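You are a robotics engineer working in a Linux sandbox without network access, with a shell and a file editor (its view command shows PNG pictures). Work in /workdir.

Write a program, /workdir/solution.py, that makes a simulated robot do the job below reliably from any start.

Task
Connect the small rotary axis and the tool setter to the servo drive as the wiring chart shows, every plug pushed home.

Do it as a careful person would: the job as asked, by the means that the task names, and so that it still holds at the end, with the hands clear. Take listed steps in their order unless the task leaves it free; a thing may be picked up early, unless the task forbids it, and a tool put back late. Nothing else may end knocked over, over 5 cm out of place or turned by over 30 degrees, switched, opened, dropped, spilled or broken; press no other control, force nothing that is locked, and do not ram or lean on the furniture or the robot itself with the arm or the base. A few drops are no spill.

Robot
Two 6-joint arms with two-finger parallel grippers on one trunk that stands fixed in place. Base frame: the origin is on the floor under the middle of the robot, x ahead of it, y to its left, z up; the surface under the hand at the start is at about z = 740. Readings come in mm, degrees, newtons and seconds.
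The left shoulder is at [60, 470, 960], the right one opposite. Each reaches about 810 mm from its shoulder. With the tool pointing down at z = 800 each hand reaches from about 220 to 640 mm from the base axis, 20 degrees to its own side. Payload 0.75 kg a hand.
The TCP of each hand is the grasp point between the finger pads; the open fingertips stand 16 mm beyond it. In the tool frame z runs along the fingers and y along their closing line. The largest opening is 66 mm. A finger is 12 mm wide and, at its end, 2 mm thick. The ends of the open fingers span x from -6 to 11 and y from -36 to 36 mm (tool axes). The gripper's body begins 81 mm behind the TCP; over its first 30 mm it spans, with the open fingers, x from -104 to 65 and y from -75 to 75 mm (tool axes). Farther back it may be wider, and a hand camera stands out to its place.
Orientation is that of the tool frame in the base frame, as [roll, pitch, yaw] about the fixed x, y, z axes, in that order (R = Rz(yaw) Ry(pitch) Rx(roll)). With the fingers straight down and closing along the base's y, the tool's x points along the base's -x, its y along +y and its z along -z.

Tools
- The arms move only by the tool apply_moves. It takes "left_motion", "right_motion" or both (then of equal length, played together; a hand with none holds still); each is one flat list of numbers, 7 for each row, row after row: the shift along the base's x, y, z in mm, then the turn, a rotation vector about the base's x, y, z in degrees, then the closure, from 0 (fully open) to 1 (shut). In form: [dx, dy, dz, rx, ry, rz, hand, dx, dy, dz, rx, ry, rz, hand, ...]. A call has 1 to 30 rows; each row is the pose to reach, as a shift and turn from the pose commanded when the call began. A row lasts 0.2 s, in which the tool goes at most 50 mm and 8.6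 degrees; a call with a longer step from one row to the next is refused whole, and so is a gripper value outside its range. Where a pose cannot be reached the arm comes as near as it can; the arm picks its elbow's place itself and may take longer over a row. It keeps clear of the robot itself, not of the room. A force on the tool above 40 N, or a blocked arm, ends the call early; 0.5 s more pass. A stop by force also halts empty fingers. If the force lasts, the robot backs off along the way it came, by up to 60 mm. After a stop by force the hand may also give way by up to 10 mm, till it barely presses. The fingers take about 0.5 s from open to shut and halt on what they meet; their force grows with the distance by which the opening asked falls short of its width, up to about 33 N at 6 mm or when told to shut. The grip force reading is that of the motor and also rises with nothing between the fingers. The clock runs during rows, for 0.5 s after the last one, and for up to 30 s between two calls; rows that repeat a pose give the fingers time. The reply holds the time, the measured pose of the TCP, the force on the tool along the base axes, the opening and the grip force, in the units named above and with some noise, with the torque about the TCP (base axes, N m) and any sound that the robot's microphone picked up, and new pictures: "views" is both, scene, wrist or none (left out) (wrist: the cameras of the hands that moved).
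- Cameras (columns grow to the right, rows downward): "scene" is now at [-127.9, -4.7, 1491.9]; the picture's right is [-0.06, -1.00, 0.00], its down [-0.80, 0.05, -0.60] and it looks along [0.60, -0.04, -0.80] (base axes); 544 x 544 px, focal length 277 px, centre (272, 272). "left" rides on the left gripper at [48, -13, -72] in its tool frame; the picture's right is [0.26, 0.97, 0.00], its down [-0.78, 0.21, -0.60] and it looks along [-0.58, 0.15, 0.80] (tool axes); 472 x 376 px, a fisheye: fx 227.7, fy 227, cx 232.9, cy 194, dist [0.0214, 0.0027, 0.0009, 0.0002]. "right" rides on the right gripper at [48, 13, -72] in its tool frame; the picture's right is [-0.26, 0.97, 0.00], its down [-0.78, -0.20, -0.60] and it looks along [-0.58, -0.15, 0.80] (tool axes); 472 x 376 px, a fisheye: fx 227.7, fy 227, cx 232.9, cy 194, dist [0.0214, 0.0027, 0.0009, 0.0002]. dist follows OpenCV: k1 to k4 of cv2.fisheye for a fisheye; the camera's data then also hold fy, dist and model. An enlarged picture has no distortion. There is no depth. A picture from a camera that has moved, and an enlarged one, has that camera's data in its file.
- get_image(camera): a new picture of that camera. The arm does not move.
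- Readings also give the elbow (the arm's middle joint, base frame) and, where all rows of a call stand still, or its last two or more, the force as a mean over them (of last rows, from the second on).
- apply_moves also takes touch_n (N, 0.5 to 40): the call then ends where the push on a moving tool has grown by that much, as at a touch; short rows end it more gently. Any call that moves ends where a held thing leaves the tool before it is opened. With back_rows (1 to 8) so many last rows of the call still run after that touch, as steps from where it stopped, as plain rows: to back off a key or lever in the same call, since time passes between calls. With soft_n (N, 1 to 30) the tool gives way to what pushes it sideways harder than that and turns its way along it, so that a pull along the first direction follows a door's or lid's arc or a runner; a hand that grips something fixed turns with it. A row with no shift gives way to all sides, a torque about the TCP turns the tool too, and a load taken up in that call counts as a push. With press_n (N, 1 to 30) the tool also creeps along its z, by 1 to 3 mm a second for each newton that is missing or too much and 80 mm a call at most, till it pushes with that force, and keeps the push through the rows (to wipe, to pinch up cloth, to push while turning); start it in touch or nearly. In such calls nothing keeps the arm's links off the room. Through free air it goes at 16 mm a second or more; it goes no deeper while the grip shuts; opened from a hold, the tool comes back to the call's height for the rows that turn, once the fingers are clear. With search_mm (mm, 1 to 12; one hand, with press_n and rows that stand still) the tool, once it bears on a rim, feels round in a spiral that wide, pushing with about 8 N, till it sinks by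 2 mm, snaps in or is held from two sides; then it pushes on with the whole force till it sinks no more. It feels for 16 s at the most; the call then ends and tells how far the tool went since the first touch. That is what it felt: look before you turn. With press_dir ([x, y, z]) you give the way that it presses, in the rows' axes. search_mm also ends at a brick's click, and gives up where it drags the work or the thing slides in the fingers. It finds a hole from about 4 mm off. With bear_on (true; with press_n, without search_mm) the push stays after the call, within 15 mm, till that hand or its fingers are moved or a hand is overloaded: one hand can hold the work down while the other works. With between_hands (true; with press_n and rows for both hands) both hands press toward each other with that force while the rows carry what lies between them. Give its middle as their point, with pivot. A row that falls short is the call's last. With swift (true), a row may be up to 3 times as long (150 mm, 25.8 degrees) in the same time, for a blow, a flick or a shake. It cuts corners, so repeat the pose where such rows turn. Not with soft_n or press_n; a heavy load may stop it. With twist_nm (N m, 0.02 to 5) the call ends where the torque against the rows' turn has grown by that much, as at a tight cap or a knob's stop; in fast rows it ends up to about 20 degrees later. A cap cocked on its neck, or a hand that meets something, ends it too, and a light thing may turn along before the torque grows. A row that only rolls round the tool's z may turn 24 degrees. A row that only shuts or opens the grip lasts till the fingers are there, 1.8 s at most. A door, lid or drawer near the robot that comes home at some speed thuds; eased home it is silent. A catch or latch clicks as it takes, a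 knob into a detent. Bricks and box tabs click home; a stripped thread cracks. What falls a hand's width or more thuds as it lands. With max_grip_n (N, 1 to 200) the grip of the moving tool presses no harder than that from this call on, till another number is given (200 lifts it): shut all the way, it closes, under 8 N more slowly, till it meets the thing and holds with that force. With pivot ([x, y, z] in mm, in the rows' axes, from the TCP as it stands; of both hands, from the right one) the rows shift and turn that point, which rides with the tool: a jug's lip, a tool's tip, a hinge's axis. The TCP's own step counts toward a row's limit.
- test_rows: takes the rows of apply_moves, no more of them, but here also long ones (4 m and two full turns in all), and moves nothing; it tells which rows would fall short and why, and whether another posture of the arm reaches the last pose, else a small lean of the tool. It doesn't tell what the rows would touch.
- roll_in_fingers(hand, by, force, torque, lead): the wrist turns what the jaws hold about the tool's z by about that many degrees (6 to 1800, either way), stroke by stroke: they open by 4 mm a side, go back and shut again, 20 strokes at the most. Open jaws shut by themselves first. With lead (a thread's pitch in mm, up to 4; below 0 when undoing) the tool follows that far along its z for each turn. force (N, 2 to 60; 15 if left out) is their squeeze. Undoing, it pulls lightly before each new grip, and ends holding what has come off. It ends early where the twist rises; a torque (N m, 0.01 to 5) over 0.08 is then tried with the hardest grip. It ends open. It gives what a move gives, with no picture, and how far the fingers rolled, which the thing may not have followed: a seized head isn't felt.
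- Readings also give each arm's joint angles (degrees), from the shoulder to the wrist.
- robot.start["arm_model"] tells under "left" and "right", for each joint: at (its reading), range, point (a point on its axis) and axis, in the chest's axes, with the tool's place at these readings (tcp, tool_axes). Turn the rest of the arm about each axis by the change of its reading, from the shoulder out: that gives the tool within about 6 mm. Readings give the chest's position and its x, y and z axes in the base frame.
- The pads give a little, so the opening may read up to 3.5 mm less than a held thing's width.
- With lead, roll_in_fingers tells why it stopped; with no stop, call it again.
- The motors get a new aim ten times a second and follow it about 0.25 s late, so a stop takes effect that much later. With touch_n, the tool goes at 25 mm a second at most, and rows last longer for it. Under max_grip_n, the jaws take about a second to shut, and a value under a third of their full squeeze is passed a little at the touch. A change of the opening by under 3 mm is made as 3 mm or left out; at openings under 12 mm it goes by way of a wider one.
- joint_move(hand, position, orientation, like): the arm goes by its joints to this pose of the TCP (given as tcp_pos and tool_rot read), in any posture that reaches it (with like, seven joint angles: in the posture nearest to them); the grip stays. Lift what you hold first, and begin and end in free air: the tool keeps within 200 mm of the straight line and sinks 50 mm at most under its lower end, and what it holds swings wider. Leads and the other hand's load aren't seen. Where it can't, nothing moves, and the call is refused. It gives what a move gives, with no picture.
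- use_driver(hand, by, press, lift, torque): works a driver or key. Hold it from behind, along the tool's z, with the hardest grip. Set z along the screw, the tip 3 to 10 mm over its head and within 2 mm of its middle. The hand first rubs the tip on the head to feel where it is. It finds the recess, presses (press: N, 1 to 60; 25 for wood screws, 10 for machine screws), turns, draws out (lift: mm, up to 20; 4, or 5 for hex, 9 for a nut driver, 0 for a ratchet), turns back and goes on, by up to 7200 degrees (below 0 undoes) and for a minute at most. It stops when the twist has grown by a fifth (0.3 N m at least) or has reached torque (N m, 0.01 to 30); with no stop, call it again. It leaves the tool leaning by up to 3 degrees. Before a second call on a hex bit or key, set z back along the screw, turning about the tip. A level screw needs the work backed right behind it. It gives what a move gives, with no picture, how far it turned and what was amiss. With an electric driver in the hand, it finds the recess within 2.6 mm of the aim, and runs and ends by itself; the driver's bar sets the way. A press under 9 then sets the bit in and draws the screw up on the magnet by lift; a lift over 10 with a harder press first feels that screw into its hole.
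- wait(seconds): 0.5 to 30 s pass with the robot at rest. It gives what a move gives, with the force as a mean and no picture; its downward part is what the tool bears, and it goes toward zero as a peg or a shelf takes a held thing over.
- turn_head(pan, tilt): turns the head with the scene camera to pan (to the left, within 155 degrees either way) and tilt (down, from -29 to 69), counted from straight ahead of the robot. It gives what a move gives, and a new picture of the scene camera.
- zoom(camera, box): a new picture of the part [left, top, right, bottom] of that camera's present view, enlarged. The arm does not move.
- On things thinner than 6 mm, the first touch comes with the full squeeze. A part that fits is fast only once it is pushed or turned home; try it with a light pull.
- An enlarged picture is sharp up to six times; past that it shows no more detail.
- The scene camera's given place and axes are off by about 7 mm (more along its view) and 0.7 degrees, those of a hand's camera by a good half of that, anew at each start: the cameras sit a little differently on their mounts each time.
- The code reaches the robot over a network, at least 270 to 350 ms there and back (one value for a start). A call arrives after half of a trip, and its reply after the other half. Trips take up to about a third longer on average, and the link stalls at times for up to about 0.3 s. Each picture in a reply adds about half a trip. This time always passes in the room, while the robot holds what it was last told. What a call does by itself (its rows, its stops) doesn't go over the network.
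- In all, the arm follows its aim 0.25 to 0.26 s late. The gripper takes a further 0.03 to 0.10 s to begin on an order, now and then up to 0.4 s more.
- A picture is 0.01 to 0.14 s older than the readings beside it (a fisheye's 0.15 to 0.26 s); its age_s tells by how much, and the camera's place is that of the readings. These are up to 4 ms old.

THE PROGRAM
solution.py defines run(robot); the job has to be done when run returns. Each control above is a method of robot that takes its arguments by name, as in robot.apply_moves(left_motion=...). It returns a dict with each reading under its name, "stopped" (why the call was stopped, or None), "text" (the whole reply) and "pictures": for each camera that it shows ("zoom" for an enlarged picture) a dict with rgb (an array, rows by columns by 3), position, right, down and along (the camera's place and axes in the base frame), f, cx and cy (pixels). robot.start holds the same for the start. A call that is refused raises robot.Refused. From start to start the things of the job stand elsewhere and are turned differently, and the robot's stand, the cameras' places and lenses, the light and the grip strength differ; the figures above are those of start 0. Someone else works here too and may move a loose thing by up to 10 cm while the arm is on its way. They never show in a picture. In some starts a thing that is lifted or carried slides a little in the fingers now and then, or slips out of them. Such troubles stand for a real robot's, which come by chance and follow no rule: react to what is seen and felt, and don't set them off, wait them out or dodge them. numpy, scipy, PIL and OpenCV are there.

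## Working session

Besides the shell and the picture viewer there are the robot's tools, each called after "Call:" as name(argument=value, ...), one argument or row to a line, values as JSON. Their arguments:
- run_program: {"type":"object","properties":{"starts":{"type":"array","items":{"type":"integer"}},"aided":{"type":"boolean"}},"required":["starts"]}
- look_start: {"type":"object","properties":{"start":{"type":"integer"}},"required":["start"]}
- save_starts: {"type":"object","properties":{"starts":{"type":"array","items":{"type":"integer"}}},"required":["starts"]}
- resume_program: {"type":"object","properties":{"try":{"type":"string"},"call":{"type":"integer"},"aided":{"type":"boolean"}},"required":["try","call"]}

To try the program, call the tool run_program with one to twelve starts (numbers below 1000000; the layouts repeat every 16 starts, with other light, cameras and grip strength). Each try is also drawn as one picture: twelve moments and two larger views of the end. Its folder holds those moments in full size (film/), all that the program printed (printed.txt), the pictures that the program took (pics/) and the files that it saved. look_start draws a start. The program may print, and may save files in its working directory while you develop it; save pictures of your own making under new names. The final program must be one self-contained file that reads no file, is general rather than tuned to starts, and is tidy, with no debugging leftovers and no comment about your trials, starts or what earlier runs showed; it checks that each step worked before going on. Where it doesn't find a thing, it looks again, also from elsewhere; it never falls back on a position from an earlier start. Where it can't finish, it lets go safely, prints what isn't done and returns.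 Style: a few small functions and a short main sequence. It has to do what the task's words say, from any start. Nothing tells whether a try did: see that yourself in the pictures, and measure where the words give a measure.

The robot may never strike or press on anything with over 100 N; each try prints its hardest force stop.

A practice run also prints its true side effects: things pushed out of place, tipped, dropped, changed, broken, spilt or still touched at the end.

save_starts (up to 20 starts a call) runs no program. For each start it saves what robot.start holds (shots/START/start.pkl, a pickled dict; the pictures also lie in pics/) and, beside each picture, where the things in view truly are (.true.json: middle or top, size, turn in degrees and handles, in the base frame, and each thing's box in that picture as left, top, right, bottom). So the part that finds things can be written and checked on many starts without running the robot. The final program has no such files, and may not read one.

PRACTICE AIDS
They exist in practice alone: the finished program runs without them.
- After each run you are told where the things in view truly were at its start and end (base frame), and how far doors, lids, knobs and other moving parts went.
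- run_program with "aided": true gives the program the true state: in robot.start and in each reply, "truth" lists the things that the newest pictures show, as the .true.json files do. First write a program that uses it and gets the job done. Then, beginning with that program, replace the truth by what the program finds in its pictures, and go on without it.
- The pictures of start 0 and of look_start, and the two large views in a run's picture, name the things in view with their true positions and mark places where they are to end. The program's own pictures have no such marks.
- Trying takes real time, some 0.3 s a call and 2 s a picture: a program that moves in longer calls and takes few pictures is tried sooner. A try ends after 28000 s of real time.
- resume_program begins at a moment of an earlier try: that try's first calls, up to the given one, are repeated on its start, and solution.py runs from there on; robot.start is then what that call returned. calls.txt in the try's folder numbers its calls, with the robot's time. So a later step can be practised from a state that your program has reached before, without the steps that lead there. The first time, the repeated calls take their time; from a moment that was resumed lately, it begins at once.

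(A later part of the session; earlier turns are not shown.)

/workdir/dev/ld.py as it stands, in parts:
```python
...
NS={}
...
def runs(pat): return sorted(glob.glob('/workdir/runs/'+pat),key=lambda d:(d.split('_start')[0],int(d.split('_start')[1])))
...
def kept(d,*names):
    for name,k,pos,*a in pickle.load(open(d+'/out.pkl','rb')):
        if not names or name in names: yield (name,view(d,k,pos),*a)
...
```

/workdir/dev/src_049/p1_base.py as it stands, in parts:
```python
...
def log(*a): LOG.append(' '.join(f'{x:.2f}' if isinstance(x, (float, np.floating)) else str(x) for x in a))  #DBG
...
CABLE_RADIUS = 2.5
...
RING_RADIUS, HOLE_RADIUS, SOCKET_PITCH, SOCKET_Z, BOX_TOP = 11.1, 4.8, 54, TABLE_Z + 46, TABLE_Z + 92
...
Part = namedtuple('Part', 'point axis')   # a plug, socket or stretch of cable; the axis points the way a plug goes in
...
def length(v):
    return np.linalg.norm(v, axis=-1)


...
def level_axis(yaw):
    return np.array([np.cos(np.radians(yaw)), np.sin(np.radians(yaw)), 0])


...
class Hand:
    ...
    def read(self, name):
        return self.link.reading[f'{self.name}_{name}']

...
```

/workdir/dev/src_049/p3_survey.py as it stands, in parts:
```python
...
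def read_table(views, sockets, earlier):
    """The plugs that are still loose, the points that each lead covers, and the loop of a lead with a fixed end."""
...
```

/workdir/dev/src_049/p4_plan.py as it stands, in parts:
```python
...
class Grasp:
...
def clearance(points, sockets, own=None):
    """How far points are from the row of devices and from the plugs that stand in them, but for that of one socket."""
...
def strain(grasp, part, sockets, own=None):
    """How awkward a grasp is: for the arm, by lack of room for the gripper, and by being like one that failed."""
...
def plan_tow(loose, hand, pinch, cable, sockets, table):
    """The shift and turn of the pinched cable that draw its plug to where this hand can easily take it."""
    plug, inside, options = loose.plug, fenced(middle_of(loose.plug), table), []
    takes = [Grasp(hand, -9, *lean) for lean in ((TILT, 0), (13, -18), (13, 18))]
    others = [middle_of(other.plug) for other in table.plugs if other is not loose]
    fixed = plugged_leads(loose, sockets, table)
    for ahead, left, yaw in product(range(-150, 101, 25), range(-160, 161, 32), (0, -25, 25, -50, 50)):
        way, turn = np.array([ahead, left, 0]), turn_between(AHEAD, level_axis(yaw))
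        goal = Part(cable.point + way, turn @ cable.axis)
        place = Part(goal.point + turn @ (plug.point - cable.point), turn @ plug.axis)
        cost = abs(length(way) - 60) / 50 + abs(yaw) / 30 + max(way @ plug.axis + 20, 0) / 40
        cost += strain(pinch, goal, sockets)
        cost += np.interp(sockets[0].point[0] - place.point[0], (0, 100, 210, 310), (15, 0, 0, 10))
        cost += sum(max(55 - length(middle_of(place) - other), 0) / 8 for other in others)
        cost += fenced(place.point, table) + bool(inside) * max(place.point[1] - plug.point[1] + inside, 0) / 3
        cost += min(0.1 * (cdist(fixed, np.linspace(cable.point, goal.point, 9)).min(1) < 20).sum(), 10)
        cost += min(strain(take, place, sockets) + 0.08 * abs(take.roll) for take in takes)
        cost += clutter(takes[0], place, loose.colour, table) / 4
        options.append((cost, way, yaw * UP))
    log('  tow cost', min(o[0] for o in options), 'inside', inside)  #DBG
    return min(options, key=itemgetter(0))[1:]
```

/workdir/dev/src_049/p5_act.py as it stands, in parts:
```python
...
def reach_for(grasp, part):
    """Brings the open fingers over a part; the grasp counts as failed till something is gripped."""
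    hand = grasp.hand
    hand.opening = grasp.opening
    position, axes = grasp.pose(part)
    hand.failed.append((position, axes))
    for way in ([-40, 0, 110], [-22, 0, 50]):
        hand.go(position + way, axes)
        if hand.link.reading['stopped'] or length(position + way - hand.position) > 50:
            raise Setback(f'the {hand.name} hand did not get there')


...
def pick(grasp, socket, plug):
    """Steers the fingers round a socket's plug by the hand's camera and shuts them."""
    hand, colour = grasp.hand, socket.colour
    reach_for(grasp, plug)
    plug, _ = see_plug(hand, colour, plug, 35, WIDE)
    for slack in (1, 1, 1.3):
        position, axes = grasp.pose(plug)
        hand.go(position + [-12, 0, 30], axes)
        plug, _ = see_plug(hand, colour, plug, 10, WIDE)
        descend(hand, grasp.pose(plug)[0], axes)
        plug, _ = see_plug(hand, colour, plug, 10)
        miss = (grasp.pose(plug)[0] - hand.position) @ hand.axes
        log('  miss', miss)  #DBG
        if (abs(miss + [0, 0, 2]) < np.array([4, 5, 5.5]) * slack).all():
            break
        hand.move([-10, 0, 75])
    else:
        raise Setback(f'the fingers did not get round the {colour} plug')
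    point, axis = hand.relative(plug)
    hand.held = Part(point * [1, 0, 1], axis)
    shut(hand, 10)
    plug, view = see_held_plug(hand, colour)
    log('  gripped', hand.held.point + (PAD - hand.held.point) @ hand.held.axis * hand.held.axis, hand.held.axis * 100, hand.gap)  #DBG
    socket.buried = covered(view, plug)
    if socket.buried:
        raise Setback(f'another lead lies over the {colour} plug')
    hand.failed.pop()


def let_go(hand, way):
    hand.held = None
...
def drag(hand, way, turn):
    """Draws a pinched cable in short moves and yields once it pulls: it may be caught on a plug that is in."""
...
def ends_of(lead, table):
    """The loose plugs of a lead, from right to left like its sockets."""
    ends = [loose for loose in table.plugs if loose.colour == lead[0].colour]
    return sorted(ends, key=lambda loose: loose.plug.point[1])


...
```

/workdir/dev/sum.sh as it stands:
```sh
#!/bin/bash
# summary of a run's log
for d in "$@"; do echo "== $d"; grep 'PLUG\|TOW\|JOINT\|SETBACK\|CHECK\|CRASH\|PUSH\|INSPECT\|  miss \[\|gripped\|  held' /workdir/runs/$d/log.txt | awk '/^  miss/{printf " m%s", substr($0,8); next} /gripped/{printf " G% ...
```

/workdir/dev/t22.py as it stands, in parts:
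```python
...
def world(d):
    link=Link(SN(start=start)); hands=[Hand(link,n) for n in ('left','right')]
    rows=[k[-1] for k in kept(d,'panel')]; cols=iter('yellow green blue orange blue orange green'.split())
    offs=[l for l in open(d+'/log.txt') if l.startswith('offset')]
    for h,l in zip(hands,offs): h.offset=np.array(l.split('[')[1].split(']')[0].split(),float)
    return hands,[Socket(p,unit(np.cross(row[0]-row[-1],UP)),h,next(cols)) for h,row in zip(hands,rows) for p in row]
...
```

```bash
cd /workdir; python3 - <<'E'
import sys; sys.path.insert(0,'dev'); from ed import *
P5='/workdir/src/p5_act.py'
sub(P5,"""    hand.failed.pop()
    if drag(hand, way * [0.15, 0.8, 0], np.zeros(3)):
        drag(hand, way * [0.7, 0.2, 0], turn)
""","""    if drag(hand, way * [0.15, 0.8, 0], np.zeros(3)) and drag(hand, way * [0.7, 0.2, 0], turn):
        hand.failed.pop()
""")
sub(P5,"the grasp counts as failed till something is gripped","the grasp counts as failed till it has worked")
E
sed -n 345,363p runs/040_start159/log.txt | cut -c1-120; awk '$0 ~ /3[78][0-9]\.[0-9]/' runs/040_start159/calls.txt | cut -c1-120 | tail -14; python3 dev/resume.py 040_159
```

```text
    l t: 369.0 by [-11.1  -6.9  -4. ] [0. 0. 0.] p [541.  141.2 792.1] F [-13.9  -1.5   2.9] gap 14.50 33.40
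    l t: 370.0 by [-7.1 -5.8 -1.9] [0. 0. 0.] p [540.8 140.9 791.7] F [-9.6 -2.9  5.8] gap 14.50 33.40
    l t: 371.0 by [-5.5 -5.4 -1.1] [0. 0. 0.] p [540.3 140.6 791.2] F [-2.6 -1.9  4.6] gap 14.50 33.00
    l t: 372.2 by [0. 0. 0.] [0. 0. 0.] p [542.5 142.2 791.7] F [ 2.4 -2.5 -1.4] gap 28.50 0.10
    l t: 373.6 by [-22.6   0.5  60.1] [0. 0. 0.] p [523.3 142.  844.6] F [ 3.7 -2.3 -1.2] gap 28.50 0.00
  fit_plug #90 blue [550.5 139.3 789.8] -2.11 0.25 score 0.89 share 0.84 
INSPECT blue left True 11.75
    l t: 377.9 by [-243.3  328.1  215.5] [-0.4 24.5  3.1] p [ 284.5  467.5 1078.9] F [ 1.   0.5 -1.3] gap 28.50 0.10
  sockets [ 84.6 -18.1  87.5 -16.1  88.  -17.6 -17.9] [-0.9 -0.   0.  -0.  -0.9 -0.  -0. ]
  loose orange [ 333.4 -179.3  748.3] -90 1.03
  loose orange [347.2 321.3 748.3] 90 1.03
  loose green [481.  301.1 748.3] 102 0.92
  loose green [424.5 -16.9 748.3] -30 0.92
  rank green [0.  2.  0.  0.  0.1] orange [0.  2.  1.  0.  0.5]
  cost [1.2, 9.2]
  pinch cost 5.52
  tow cost 8.86 inside 81.33
TOW green [481.  301.1 748.3] left at [510.4 191.7 742. ] -64.86 tilt 15 roll 12 by [-50 -96   0] 0.00
    l t: 388.7 by [ 182.1 -276.3 -210.1] [  3.5 -20.5 -65.9] p [458.2 196.5 871.1] F [-1.8  2.6  0.4] gap 20.60 0.00
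228 370.0 s apply_moves
229 371.0 s apply_moves
230 372.2 s apply_moves
231 373.6 s apply_moves
232 373.9 s zoom
233 377.9 s apply_moves
234 378.2 s zoom
235 378.6 s zoom
236 379.1 s zoom
237 388.7 s apply_moves
```

Call:
resume_program(
  try="040_start159",
  call=233,
  aided=true,
)

```text
start 159: the program ran to its end; ended at 847 s after 287 calls; force stops 0; side effects: none; picture: runs/049_start159/film.png
truly, at the start (base frame, mm): orange lead middle [341.0, 65.0, 743.0]; orange plug middle [346.0, 307.0, 748.0], turned -1.0 degrees; orange plug middle [336.0, -178.0, 748.0], turned -1.0 degrees; green lead middle [493.0, 180.0, 743.0]; green plug middle [476.0, 422.0, 748.0], turned 4.0 degrees; green plug middle [507.0, -61.0, 748.0], turned 6.0 degrees; blue lead middle [501.0, -6.0, 744.0]; blue plug middle [458.0, 227.0, 748.0], turned 5.0 degrees; blue plug middle [541.0, -242.0, 748.0], turned 10.0 degrees; yellow lead middle [533.0, 243.0, 744.0]; yellow plug middle [545.0, 72.0, 748.0], turned 0.0 degrees
truly, at the end (base frame, mm): orange lead middle [417.0, -30.0, 759.0]; orange plug middle [537.0, 79.0, 789.0], turned -98.0 degrees; orange plug middle [537.0, -110.0, 788.0], turned 92.0 degrees; green lead middle [459.0, 13.0, 761.0]; green plug middle [537.0, 186.0, 788.0], turned 95.0 degrees; green plug middle [537.0, -164.0, 789.0], turned -90.0 degrees; blue lead middle [453.0, 42.0, 759.0]; blue plug middle [537.0, 133.0, 788.0], turned -90.0 degrees; blue plug middle [537.0, -56.0, 788.0], turned -88.0 degrees; yellow lead middle [481.0, 298.0, 754.0]; yellow plug middle [537.0, 241.0, 788.0], turned 85.0 degrees; rest pad middle [427.0, -577.0, 761.0], turned -90.0 degrees; heel post middle [427.0, -619.0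, 771.0], turned -90.0 degrees; stepped top jaw middle [393.0, 595.0, 760.0], turned 3.0 degrees; locating pin middle [473.0, -577.0, 769.0], turned -90.0 degrees; pin holder middle [450.0, -640.0, 748.0], turned -90.0 degrees
All seven plugs are home.
```

```bash
cd /workdir; dev/sum.sh 049_start159; grep -n 'sockets\|PULLS' runs/049_start159/log.txt; grep -m1 -A32 '^TOW' runs/049_start159/log.txt | cut -c1-130 | tail -24
```

```text
== 049_start159

CHECK yellow left home=True 11.50
CHECK blue left home=True 11.75
CHECK blue right home=True 11.00
TOW green [481. 301.1 748.3] left at [510.3 191.8 742. ] -64.86 tilt 15 roll 12 by [-50 -96 0] 0.00
CHECK blue left home=False 14.50 m[4.5 3.5 1.9] m[ 0.4 1.7 -0. ] G[3.1 0.7 8.1] [- h(-7,23,8 r0)
 PUSH blue left True st0 home=True 11.25
TOW green [484.4 257.2 748.3] left at [495. 214.9 742. ] -77.98 tilt 0 roll 12 by [-50 -32 0] 0.00
PLUG green [435.7 -37.1 748.3] right along -9 tilt 25 roll 0 m[0.6 0.5 0.4] G[ 3.5 -1.1 8.9]
PLUG green [436.1 229.2 748.3] left along -9 tilt 19 roll 0 m[-1.9 0.2 1.8] G[3.6 0.9 9.4] [- h(-8,26,12 r0) h(-11,19,9 r0) h(-9,26,13 r0)
 PUSH green right True st0 home=True 10.50 h(-10,19,10 r0)
 PUSH green left True st0 home=True 11.25
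PLUG orange [ 334.2 -179.4 748.3] right along -9 tilt 25 roll 0 m[1.5 0.2 0.4] G[ 3.8 -2.6 9.4]
PLUG orange [347.2 321.3 748.3] left along -9 tilt 25 roll 0 m[-0.5 1.5 1.5] G[3.8 1.3 9.5] [- h(-8,24,9 r0) h(-10,24,9 r0) h(-9,24,10 r0)
 PUSH orange right True st0 home=True 11.00 h(-9,25,9 r0)
 PUSH orange left False st0 h(-9,25,11 r0)
 PUSH orange left True st0 home=True 10.50

1:  sockets [ 84.5 -18.1  87.6 -16.1  88.  -17.6 -17.9] [-0.9 -0.   0.  -0.  -0.9 -0.  -0. ]
50:PULLS
56:  sockets [ 84.6 -18.1  86.2 -16.1  87.7 -17.6 -17.9] [-0.9 -0.   2.7 -0.   0.  -0.  -0. ]
157:  sockets [ 84.6 -18.1  86.7 -16.1  88.2 -17.6 -17.9] [-0.9 -0.  -0.  -0.   0.  -0.  -0. ]
276:  sockets [ 85.1  87.8  86.8 -16.1  87.4 -17.6  88.2] [-0.9 -0.9 -0.  -0.   0.  -0.  -0.9]
433:  sockets [85.3 87.6 87.  84.  88.1 84.4 88.4] [-0.9 -0.  -0.  -0.9  0.  -0.  -0.9]
    l t: 427.2 by [-0. -0. -4.] [0. 0. 0.] p [514.8 193.6 762.7] F [0.6 0.4 0.9] gap 10.70 0.00
    l t: 428.7 by [-0. -0. -4.] [0. 0. 0.] p [515.  194.1 760.6] F [-2.5  1.6  1.7] gap 2.70 33.20
    l t: 430.4 by [-7.5  0.  35. ] [0. 0. 0.] p [506.8 194.5 777.1] F [ 3.4 -1.8 -1.7] gap 2.50 32.70
    l t: 431.4 by [-0.6 -6.4  0. ] [0. 0. 0.] p [503.3 190.9 777.5] F [ 0.4  0.4 -1.6] gap 2.50 32.90
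    l t: 432.4 by [-0.6 -6.4  0. ] [0. 0. 0.] p [503.3 183.8 781.5] F [-1.9  2.2 -1.7] gap 2.50 32.40
    l t: 433.4 by [-0.6 -6.4  0. ] [0. 0. 0.] p [503.8 176.4 785.7] F [-1.5  0.5 -0.4] gap 2.50 33.20
    l t: 434.4 by [-0.6 -6.4  0. ] [0. 0. 0.] p [503.5 170.2 789. ] F [-2.7  2.6 -0.4] gap 2.50 33.00
    l t: 435.4 by [-0.6 -6.4  0. ] [0. 0. 0.] p [504.6 163.1 794.4] F [-3.7  2.2  0.5] gap 2.50 33.30
    l t: 436.4 by [-0.6 -6.4  0. ] [0. 0. 0.] p [504.1 155.7 794.4] F [-2.6  2.6  0.3] gap 2.50 33.10
    l t: 437.4 by [-0.6 -6.4  0. ] [0. 0. 0.] p [503.8 150.7 794.7] F [-3.1  4.2  0.7] gap 2.50 32.70
    l t: 438.4 by [-0.6 -6.4  0. ] [0. 0. 0.] p [504.3 146.2 794.6] F [-2.5  4.2  0.4] gap 2.50 32.70
    l t: 439.4 by [-0.6 -6.4  0. ] [0. 0. 0.] p [504.7 141.7 793.6] F [-3.9  5.2  2.3] gap 2.50 32.90
    l t: 440.4 by [-0.6 -6.4  0. ] [0. 0. 0.] p [505.2 137.3 792.2] F [-5.2  9.2  2.7] gap 2.50 32.80
PULLS
    l t: 441.4 by [ 1.2 12.8 -0. ] [0. 0. 0.] p [504.4 141.6 787. ] F [ 1.7 -1.1  0.9] gap 2.50 32.50
    l t: 443.7 by [ -0.  -0. -40.] [0. 0. 0.] p [505.2 141.9 778.7] F [-3.5  1.4  3.4] gap 2.50 32.80 stopped in row 7 (left hand)
    l t: 444.9 by [0. 0. 0.] [0. 0. 0.] p [495.3 136.4 776.2] F [-14.    4.5   5.6] gap 26.80 0.10
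    l t: 446.5 by [  0.   0. 100.] [0. 0. 0.] p [503.8 141.5 862.8] F [-0.5 -0.2 -2.2] gap 28.60 0.10
    l t: 449.7 by [-223.8  328.6  197.3] [-2.  19.2 68.1] p [ 287.3  465.9 1082.6] F [ 0.3  0.1 -1.5] gap 28.60 0.10
  sockets [ 84.6 -18.1  86.2 -16.1  87.7 -17.6 -17.9] [-0.9 -0.   2.7 -0.   0.  -0.  -0. ]
CHECK blue left
    l t: 455.1 by [ 229.6 -326.5 -197.2] [ -2.  -23.9  -1.1] p [512.6 144.9 884.1] F [-2.6  3.1  0.5] gap 39.60 0.10
    l t: 456.3 by [  4.3  -5.5 -33.7] [-0.4  0.7 -0.2] p [515.4 137.9 851.2] F [-2.2  2.1  1.2] gap 39.60 0.00
  fit_plug #12 blue [549.  138.3 789. ] 0.61 1.73 score 0.89 share 0.83 
```

```bash
cd /workdir; cp src/p4_plan.py dev/p4_before_leg.py; python3 - <<'E'
import sys; sys.path.insert(0,'dev'); from ed import *
P4='/workdir/src/p4_plan.py'
sub(P4,"""        cost += strain(pinch, goal, sockets)
""","""        first_leg = np.linspace(0, way * [0.3, 0.8, 0], 7) + np.append(cable.point[:2], SOCKET_Z)
        cost += strain(pinch, goal, sockets) + np.maximum(25 - clearance(first_leg, sockets), 0).sum() / 8
""")
E
cat > dev/t102.py <<'E'
import sys,re; sys.path.insert(0,'/workdir/dev')
from t22 import *
from multiprocessing import Pool
def one(d):
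    L=open(d+'/log.txt').read().split('\n'); res=[]
    if not any(l.startswith('TOW') for l in L): return []
    hands,S=world(d); R=None; n=-1
    for l in L:
        if l.startswith('  sockets'): n+=1; sc=np.array(re.findall(r'\[(.*?)\]',l)[0].split(),float)
        if l.startswith('TOW'):
            for s,x in zip(S,sc): s.filled=x>60
            p,at,way=[np.array(x.split(),float) for x in re.findall(r'\[(.*?)\]',l)[:3]]
            leg=np.linspace(0, way * [0.3, 0.8, 0], 7) + np.append(at[:2], SOCKET_Z); pen=np.maximum(25 - clearance(leg, S), 0).sum() / 8
            if pen==0: res.append((0,)); continue
            if R is None: V=[k[1] for k in kept(d,'table') if k[1].position[2]>1300]; R=[V[i:i+3] for i in range(0,len(V),3)]
            t=read_table(R[n],S,[]); col=l.split()[1]
            c=[x for x in t.plugs if x.colour==col and length(x.plug.point-p)<10]
            if not c: continue
            lead=[s for s in S[::-1] if s.colour==col and not s.filled]; taker=dict(zip([id(e) for e in ends_of(lead,t)],lead))[id(c[0])].hand
            yaw,tilt,roll=map(float,re.search(r'\] (\S+) tilt (\S+) roll (\S+)',l).groups())
            g=Grasp(hands[' right at' in l],0,tilt,roll,CABLE_RADIUS)
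            w,turn=plan_tow(c[0],taker,g,Part(at,level_axis(yaw)),S,t)
            res.append((d[-12:],col,p[:2],'at',at[:2],'panel',round(S[0].point[0]),'pen',round(pen,1),'old',way[:2],l.split()[-1],'new',w[:2],turn[2],NS['LOG'][-1]))
    return res
if __name__=='__main__':
    D=sum((runs(p+'_start*') for p in sys.argv[1:]),[])
    with Pool(2) as p: res=sum(p.map(one,D),[])
    print(len(res))
    for r in res:
        if len(r)>2: print(*r)
E
time python3 dev/t102.py 036 037 038 039 040 043 047 048
```

```text
210
/036_start85 blue [493.7 155.1] at [496.5 111.1] panel 512 pen 1.7 old [-100.  -32.] 0.00 new [-100  -32] 0.0   tow cost 3.93 inside 33.54
/036_start91 yellow [564.8 126.9] at [551.6 166.2] panel 571 pen 0.6 old [-100.   32.] 0.00 new [-100   32] 0.0   tow cost 1.73 inside 0
/036_start92 yellow [502.2 101. ] at [509.5 144.6] panel 530 pen 0.7 old [-75.  32.] 0.00 new [-75  32] 0.0   tow cost 1.13 inside 0
/036_start95 yellow [547.8  78.7] at [553.4 122.4] panel 560 pen 4.9 old [-100.   32.] 0.00 new [-125   32] 0.0   tow cost 5.57 inside 0
/037_start84 blue [ 551.2 -263.7] at [ 555.4 -219.8] panel 568 pen 2.1 old [-75.  32.] -25.00 new [-100   32] 25.0   tow cost 3.81 inside 0
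/037_start84 blue [544.8 238.5] at [544.2 194.4] panel 568 pen 0.1 old [-75. -64.] 0.00 new [-75 -64] 0.0   tow cost 1.87 inside 34.18
/037_start85 blue [493.7 153.1] at [496.5 109. ] panel 513 pen 1.7 old [-100.    0.] 0.00 new [-100  -32] 0.0   tow cost 3.39 inside 31.80
/037_start96 blue [470.1 -12.7] at [459.7 -97.9] panel 501 pen 2.8 old [-150.    0.] -50.00 new [-150    0] -50.0   tow cost 19.85 inside 0
/037_start96 blue [462.3 -17.7] at [ 439.  -100.4] panel 501 pen 0.2 old [-125.    0.] -50.00 new [-125   32] 0.0   tow cost 14.92 inside 0
037_start101 blue [493.3 145.7] at [496.1 101.6] panel 514 pen 1.3 old [-100.  -32.] 0.00 new [-100  -32] 0.0   tow cost 3.05 inside 32.01
037_start107 yellow [556.9 107.8] at [548.8 151.2] panel 569 pen 0.7 old [-100.   64.] 0.00 new [-100   64] 0.0   tow cost 1.83 inside 0
038_start116 blue [ 518.5 -243.2] at [ 522.4 -199.1] panel 533 pen 2.6 old [-75.  32.] -25.00 new [-125   64] 25.0   tow cost 4.34 inside 0
038_start121 blue [397.7 233.7] at [418.5 136.5] panel 497 pen 0.6 old [-50. -32.] 0.00 new [-50 -32] 0.0   tow cost 0.64 inside 0
038_start122 blue [459.7 271.4] at [454.5 213.7] panel 511 pen 2.0 old [-50. -96.] 0.00 new [-50 -96] 0.0   tow cost 3.13 inside 68.04
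038_start124 yellow [463.9  95.4] at [468.8 139.3] panel 488 pen 0.9 old [-75.  32.] 0.00 new [-75  32] 0.0   tow cost 1.50 inside 0
038_start127 yellow [549.1  67.3] at [555.9 110.9] panel 563 pen 4.9 old [-100.   32.] 0.00 new [-125   32] 0.0   tow cost 5.54 inside 0
038_start127 blue [ 549.5 -251.9] at [ 545.3 -208.4] panel 563 pen 0.9 old [-100.    0.] 0.00 new [-100    0] 0.0   tow cost 1.72 inside 0
/039_start69 blue [476.5 142.1] at [479.6  98. ] panel 497 pen 1.3 old [-100.  -32.] 0.00 new [-100  -32] 0.0   tow cost 3.42 inside 33.10
/039_start85 blue [469.4 175.4] at [464.7 131.7] panel 513 pen 2.4 old [-75. -64.] 0.00 new [-75 -64] 0.0   tow cost 4.18 inside 54.01
039_start101 blue [493.3 145.7] at [496.1 101.6] panel 514 pen 1.3 old [-100.  -32.] 0.00 new [-100  -32] 0.0   tow cost 3.06 inside 31.76
039_start139 yellow [530.3 115.4] at [524.4 159.1] panel 546 pen 0.8 old [-100.    0.] 0.00 new [-100    0] 0.0   tow cost 1.60 inside 0
039_start140 yellow [484.2  88.7] at [491.1 132.4] panel 510 pen 0.8 old [-75.  32.] 0.00 new [-75  32] 0.0   tow cost 1.22 inside 0
039_start143 yellow [564.6  61.9] at [573.7 104.7] panel 581 pen 4.9 old [-100.   32.] 0.00 new [-150   64] 0.0   tow cost 5.72 inside 0
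039_start143 blue [ 566.7 -257.6] at [ 562.5 -213.6] panel 581 pen 0.9 old [-100.    0.] 0.00 new [-100    0] 0.0   tow cost 1.70 inside 0
039_start148 blue [ 553.5 -251.8] at [ 558.5 -208.4] panel 579 pen 2.2 old [-75.  32.] 0.00 new [-100   32] 0.0   tow cost 2.85 inside 0
039_start148 blue [558.4 253.2] at [557.7 209. ] panel 579 pen 0.5 old [-100.  -64.] 0.00 new [-100  -64] 0.0   tow cost 2.02 inside 34.64
/040_start85 blue [492.8 153. ] at [496.1 108.9] panel 512 pen 1.6 old [-100.  -32.] 0.00 new [-100  -32] 0.0   tow cost 3.33 inside 31.50
040_start151 green [480.4 139.3] at [462.2  55.4] panel 512 pen 0.6 old [-100.  -96.] 0.00 new [-100  -96] 0.0   tow cost 4.68 inside 88.08
040_start154 blue [445.8 261.3] at [434.9 190.1] panel 493 pen 0.1 old [-75. -96.] 0.00 new [-75 -96] 0.0   tow cost 1.30 inside 68.78
040_start155 yellow [539.4 111.9] at [531.8 155.3] panel 551 pen 0.9 old [-100.    0.] 0.00 new [-100    0] 0.0   tow cost 1.82 inside 0
040_start156 yellow [469.5  99.7] at [473.8 143.7] panel 494 pen 0.7 old [-75.  32.] 0.00 new [-75  32] 0.0   tow cost 1.23 inside 0
040_start159 yellow [545.8  71.9] at [551.7 115.6] panel 561 pen 5.0 old [-100.   32.] 0.00 new [-125   32] 0.0   tow cost 5.64 inside 0
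040_start159 green [481.  301.1] at [510.4 191.7] panel 561 pen 8.8 old [-50. -96.] 0.00 new [-150  -64] -50.0   tow cost 14.00 inside 81.33
043_start175 yellow [557.3  57.2] at [563.9 100.8] panel 571 pen 4.9 old [-100.   32.] 0.00 new [-125   32] 0.0   tow cost 5.52 inside 0
043_start175 yellow [538.   79.4] at [546.9 122.5] panel 571 pen 0.0 old [-75.  32.] 0.00 new [-75  32] 0.0   tow cost 0.47 inside 0
043_start176 blue [473.8 159. ] at [463.6  87.8] panel 511 pen 3.1 old [-75. -96.] 0.00 new [-75 -96] 0.0   tow cost 6.40 inside 89.73
043_start183 green [475.8 127.4] at [467.4  42.2] panel 507 pen 0.2 old [-150.  -64.] -50.00 new [-150  -64] -50.0   tow cost 4.65 inside 88.24
043_start187 yellow [555.4 113. ] at [547.3 155.8] panel 567 pen 0.6 old [-100.   64.] 0.00 new [-100   64] 0.0   tow cost 1.78 inside 0
043_start191 yellow [547.8  71. ] at [553.8 114.9] panel 564 pen 4.7 old [-100.   32.] 0.00 new [-125   32] 0.0   tow cost 5.35 inside 0
043_start191 blue [ 543.7 -246.6] at [ 539.4 -203.2] panel 564 pen 1.0 old [-100.   32.] 0.00 new [-100   32] 0.0   tow cost 2.16 inside 0
/047_start96 blue [462.  144.8] at [461.6  58.7] panel 501 pen 0.4 old [-150.  -64.] -50.00 new [-150  -64] -50.0   tow cost 5.93 inside 87.32
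047_start107 yellow [556.9 107.8] at [548.8 151.2] panel 569 pen 0.7 old [-100.   64.] 0.00 new [-100   64] 0.0   tow cost 1.83 inside 0
047_start159 yellow [544.9  71.1] at [551.9 114.6] panel 561 pen 5.1 old [-100.   32.] 0.00 new [-125   32] 0.0   tow cost 5.70 inside 0
047_start176 blue [ 500.2 -396.1] at [ 504.9 -352.6] panel 511 pen 7.6 old [-100.   32.] 0.00 new [-150    0] 0.0   tow cost 7.77 inside 0
047_start196 blue [ 548.2 -250. ] at [ 552.6 -206.1] panel 567 pen 2.1 old [-100.   32.] 25.00 new [-100   32] 25.0   tow cost 3.88 inside 0
047_start196 blue [553.4 242.9] at [552.9 198.9] panel 567 pen 2.1 old [-100.  -64.] 0.00 new [-125  -64] 0.0   tow cost 3.67 inside 35.76
/048_start82 blue [409.9 217.5] at [419.1 174.2] panel 452 pen 0.8 old [-75. -64.] 0.00 new [-75 -64] 0.0   tow cost 1.74 inside 45.75
/048_start85 blue [493.7 152.4] at [496.4 108.2] panel 513 pen 1.6 old [-100.  -32.] 0.00 new [-100  -32] 0.0   tow cost 3.67 inside 32.88
real	1m45.206s
user	3m5.733s
sys	0m2.899s
```

```bash
cd /workdir && ls && ls dev | head -100 && cat dev/build.sh && diff dev/p4_before_leg.py src/p4_plan.py; wc -l src/*.py
```

```text
dev
pics
runs
shots
solution.py
src
start0
a.png
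after.txt
b.png
before.txt
build.sh
c.png
ed.py
ends.py
exp1.py
exp2.py
exp3.py
final_041.py
final_042.py
final_049.py
final_before_wrap.py
fits.py
geo.py
good_027.py
hx.py
ik.py
kid.py
ld.py
lib0.py
m0.png
m1.png
mont.py
multi.py
p4_before_leg.py
pull.py
pushx.py
px.sh
refit.pkl
refit0.pkl
resume.py
seg.py
show.py
src_022
src_026
src_027
src_030
src_031
src_035
src_038
src_039
src_040
src_041
src_042
src_043
src_049
states.pkl
sum.sh
survey_exp.py
t1.py
t10.py
t100.py
t101.py
t102.py
t11.py
t12.py
t13.py
t14.py
t15.py
t16.py
t17.py
t18.py
t19.py
t2.py
t20.py
t21.py
t22.py
t23.py
t24.py
t25.py
t26.py
t27.py
t28.py
t3.py
t30.py
t31.py
t32.py
t33.py
t34.py
t35.py
t36.py
t37.py
t38.py
t39.py
t4.py
t40.py
t41.py
t42.py
t43.py
t44.py
t45.pkl
t45.py
t46.py
t47.py
t48.py
t49.py
t5.py
#!/bin/bash
cd /workdir
if [ "$1" = final ]; then cat src/p*.py | grep -v '#DBG' > solution.py; else cat src/p*.py > solution.py; fi
python3 -c "import ast;ast.parse(open('solution.py').read())" && wc -l solution.py
144c144,145
<         cost += strain(pinch, goal, sockets)
---
>         first_leg = np.linspace(0, way * [0.3, 0.8, 0], 7) + np.append(cable.point[:2], SOCKET_Z)
>         cost += strain(pinch, goal, sockets) + np.maximum(25 - clearance(first_leg, sockets), 0).sum() / 8
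  243 src/p1_base.py
  235 src/p2_fit.py
  263 src/p3_survey.py
  156 src/p4_plan.py
  468 src/p5_act.py
 1365 total
```

```bash
cd /workdir && cat src/p4_plan.py
```

```text
# ---------------------------------------------------------------- choosing grasps

@dataclass
class Grasp:
    hand: Hand
    along: float
    tilt: float
    roll: float
    radius: float = BODY_RADIUS   # of what it takes

    @property
    def opening(self):
        return np.interp(self.radius, (CABLE_RADIUS, BODY_RADIUS), (20, 29))

    def pose(self, part):
        """Where the open hand takes the part; on the table the lower finger of a rolled hand stops it short."""
        axes, short = attitude(part.axis, self.tilt, self.roll), BODY_RADIUS - self.radius
        if on_table(part.point):
            short += (self.opening / 2 + 2) * np.tan(np.radians(abs(self.roll)))
        return part.point + self.along * part.axis - axes @ (PAD + [0, 0, short]), axes


def gripper_points(opening):
    """Points on the outside of the fingers, their rail and the two camera housings, in tool axes."""
    points = [(x, side * (opening / 2 + np.interp(z, (-30, 16), (21, 2))), z) for z in np.linspace(-55, 16, 9)
              for x in np.linspace(np.interp(z, (-55, 16), (-28, -2)), np.interp(z, (-55, 16), (28, 8)), 3)
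              for side in (-1, 1)]
    points += product((-35, -10, 15), np.linspace(-75, 75, 11), (-72, -95))
    points += product((35, 50, 65), (-33, 0, 33), (-60, -95))
    points += product((-108, -60), (-21, 21), (-100, -140))
    return np.array(points)


def clearance(points, sockets, own=None):
    """How far points are from the row of devices and from the plugs that stand in them, but for that of one socket."""
    last = sockets[-1]
    depth = (points - last.point) @ unit(np.cross(sockets[0].point - last.point, UP))
    distances = [-depth, points[..., 2] - BOX_TOP - np.clip(depth, 0, 30), last.point[1] - 45 - points[..., 1]]
    nearest = np.max(distances, axis=0)
    for socket in sockets:
        if socket.filled and socket is not own:
            along = np.multiply.outer(np.clip((points - socket.point) @ socket.axis, -50, 0), socket.axis)
            nearest = np.minimum(nearest, length(points - socket.point - along) - BODY_RADIUS)
    return nearest


def arm_strain(hand, position, axes):
    """How near a pose takes the arm to the end of its reach, or the wrist to the end of its turn."""
    arm = position - hand.offset - WRIST_TO_TCP * axes[:, 2] - hand.shoulder
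    forearm = arm / 2 - unit(across(UP, unit(arm))) * np.sqrt(max(ARM_LINK ** 2 - arm @ arm / 4, 0))
    bend = np.cross(forearm, axes[:, 2]) @ axes
    roughly = yaw_of(-axes[:, 0]) - yaw_of(arm)
    last_joint = roughly + (180 - np.degrees(np.arctan2(bend[0], bend[1])) - roughly) % 360 - 180
    stretch = np.interp(length(arm), (500, 560, 580, 900), (0, 1, 5, 200))
    return stretch + max(abs(last_joint) - 160, abs(yaw_of(-axes[:, 0])) - 145, 0)


def strain(grasp, part, sockets, own=None):
    """How awkward a grasp is: for the arm, by lack of room for the gripper, and by being like one that failed."""
    hand, (position, axes), outline = grasp.hand, grasp.pose(part), gripper_points(grasp.opening)
    points = position + outline @ axes.T
    crowding = 1 + 0.08 * length(outline - PAD) - clearance(points, sockets, own)
    in_beam = ([BEAM_FRONT, BEAM_TOP] - (points - hand.offset)[:, ::2]).min(1)
    failures = sum(length(position - there) < 20 and abs(axes - turned).max() < 0.15 for there, turned in hand.failed)
    return arm_strain(hand, position, axes) + max(crowding.max(), in_beam.max(), 0) + 3 * failures


def clutter(grasp, part, colour, table):
    """How much of other leads lies where the fingers come down and shut."""
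    others = np.vstack([table.traces[other] for other in HUES if other != colour])
    offsets = others - part.point - grasp.along * part.axis
    sideways = abs(offsets @ np.cross(UP, part.axis)) - grasp.opening / 2
    return min(0.4 * ((abs(offsets @ part.axis) < 7) & (sideways > -4) & (sideways < 2)).sum(), 6)


def fenced(point, table):
    """How far right a point must go to leave a loop, or 0: a plug lifted from in there winds its cable round it."""
    x, y, _ = point + 15 * LEFT
    loops = [loop for loop in table.loops if cv2.pointPolygonTest(loop, (x, y), True) > 3]
    return max((y - loop[..., 1].min() + 25 for loop in loops), default=0)


def plan_insertion(socket, sockets, along=-9, tilt=TILT):
    """The least strain, and the roll for it, of pushing a plug home that is held at this place and tilt."""
    return min((strain(Grasp(socket.hand, along, tilt, roll), socket.seat, sockets, socket) + 0.045 * abs(roll), roll)
               for roll in range(-50, 51, 5))


def plan_grasp(loose, socket, sockets, table):
    """The cost of the cheapest grasp that serves both to pick the plug up and to push it home, and that grasp."""
    options = []
    for tilt, along in product((TILT, 13, 19, 30), (-9, -13, -5)):
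        insertion, _ = plan_insertion(socket, sockets, along, tilt)
        for roll in range(-18, 19, 6):
            grasp = Grasp(socket.hand, along, tilt, roll)
            plainness = 0.08 * abs(roll) + 0.1 * abs(along + 9) + 0.04 * abs(tilt - TILT)
            cost = strain(grasp, loose.plug, sockets) + clutter(grasp, loose.plug, loose.colour, table)
            options.append((cost + plainness + insertion / 3, grasp))
    cost, grasp = min(options, key=itemgetter(0))
    failures = sum(length(there - loose.plug.point) < 35 for there, _ in socket.hand.failed)
    return cost + 2 * failures + 8 * bool(fenced(middle_of(loose.plug), table)), grasp


def plugged_leads(loose, sockets, table):
    """Points of the other leads that are in already: a tug on one of them would draw its plug out."""
    colours = {socket.colour for socket in sockets if socket.filled} - {loose.colour}
    return np.vstack([sockets[0].point, *(table.traces[colour] for colour in colours)])


def plan_pinch(loose, sockets, table, hands):
    """The cheapest grasp, by either hand, on the cable of a plug, and the stretch of cable that it takes.

    Fingers that are rolled far shut over a cable that lies flat; only just behind the plug does it stand off the table.
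    """
    options, way = [], -50 * AHEAD - fenced(middle_of(loose.plug), table) * LEFT
    hanging = plugged_leads(loose, sockets, table) - 10 * AHEAD   # what is off the table shows too far ahead
    for stretch in follow_cable(table.traces[loose.colour], loose.plug):
        distance = length(stretch.point - loose.plug.point)
        remoteness = distance / 30 + fenced(stretch.point + 10 * LEFT, table)
        remoteness += min(0.1 * (length(hanging - stretch.point) < 25).sum(), 8)
        flatness = np.interp(distance, (48, 68), (0, 1))
        for hand, facing, tilt, roll in product(hands, (1, -1), (0, 15, 30), range(-30, 31, 6)):
            grasp, cable = Grasp(hand, 0, tilt, roll, CABLE_RADIUS), Part(stretch.point, facing * stretch.axis)
            cost = remoteness + 0.12 * abs(roll) + 0.6 * flatness * max(abs(roll) - 15, 0) + 0.02 * tilt
            cost += strain(grasp, cable, sockets) + strain(grasp, Part(cable.point + way, cable.axis), sockets) / 2
            options.append((cost + clutter(grasp, cable, loose.colour, table), grasp, cable))
    if not options:
        raise Setback(f'the {loose.colour} cable was not found')
    log('  pinch cost', min(o[0] for o in options))  #DBG
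    return min(options, key=itemgetter(0))[1:]


def plan_tow(loose, hand, pinch, cable, sockets, table):
    """The shift and turn of the pinched cable that draw its plug to where this hand can easily take it."""
    plug, inside, options = loose.plug, fenced(middle_of(loose.plug), table), []
    takes = [Grasp(hand, -9, *lean) for lean in ((TILT, 0), (13, -18), (13, 18))]
    others = [middle_of(other.plug) for other in table.plugs if other is not loose]
    fixed = plugged_leads(loose, sockets, table)
    for ahead, left, yaw in product(range(-150, 101, 25), range(-160, 161, 32), (0, -25, 25, -50, 50)):
        way, turn = np.array([ahead, left, 0]), turn_between(AHEAD, level_axis(yaw))
        goal = Part(cable.point + way, turn @ cable.axis)
        place = Part(goal.point + turn @ (plug.point - cable.point), turn @ plug.axis)
        cost = abs(length(way) - 60) / 50 + abs(yaw) / 30 + max(way @ plug.axis + 20, 0) / 40
        first_leg = np.linspace(0, way * [0.3, 0.8, 0], 7) + np.append(cable.point[:2], SOCKET_Z)
        cost += strain(pinch, goal, sockets) + np.maximum(25 - clearance(first_leg, sockets), 0).sum() / 8
        cost += np.interp(sockets[0].point[0] - place.point[0], (0, 100, 210, 310), (15, 0, 0, 10))
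        cost += sum(max(55 - length(middle_of(place) - other), 0) / 8 for other in others)
        cost += fenced(place.point, table) + bool(inside) * max(place.point[1] - plug.point[1] + inside, 0) / 3
        cost += min(0.1 * (cdist(fixed, np.linspace(cable.point, goal.point, 9)).min(1) < 20).sum(), 10)
        cost += min(strain(take, place, sockets) + 0.08 * abs(take.roll) for take in takes)
        cost += clutter(takes[0], place, loose.colour, table) / 4
        options.append((cost, way, yaw * UP))
    log('  tow cost', min(o[0] for o in options), 'inside', inside)  #DBG
    return min(options, key=itemgetter(0))[1:]
```

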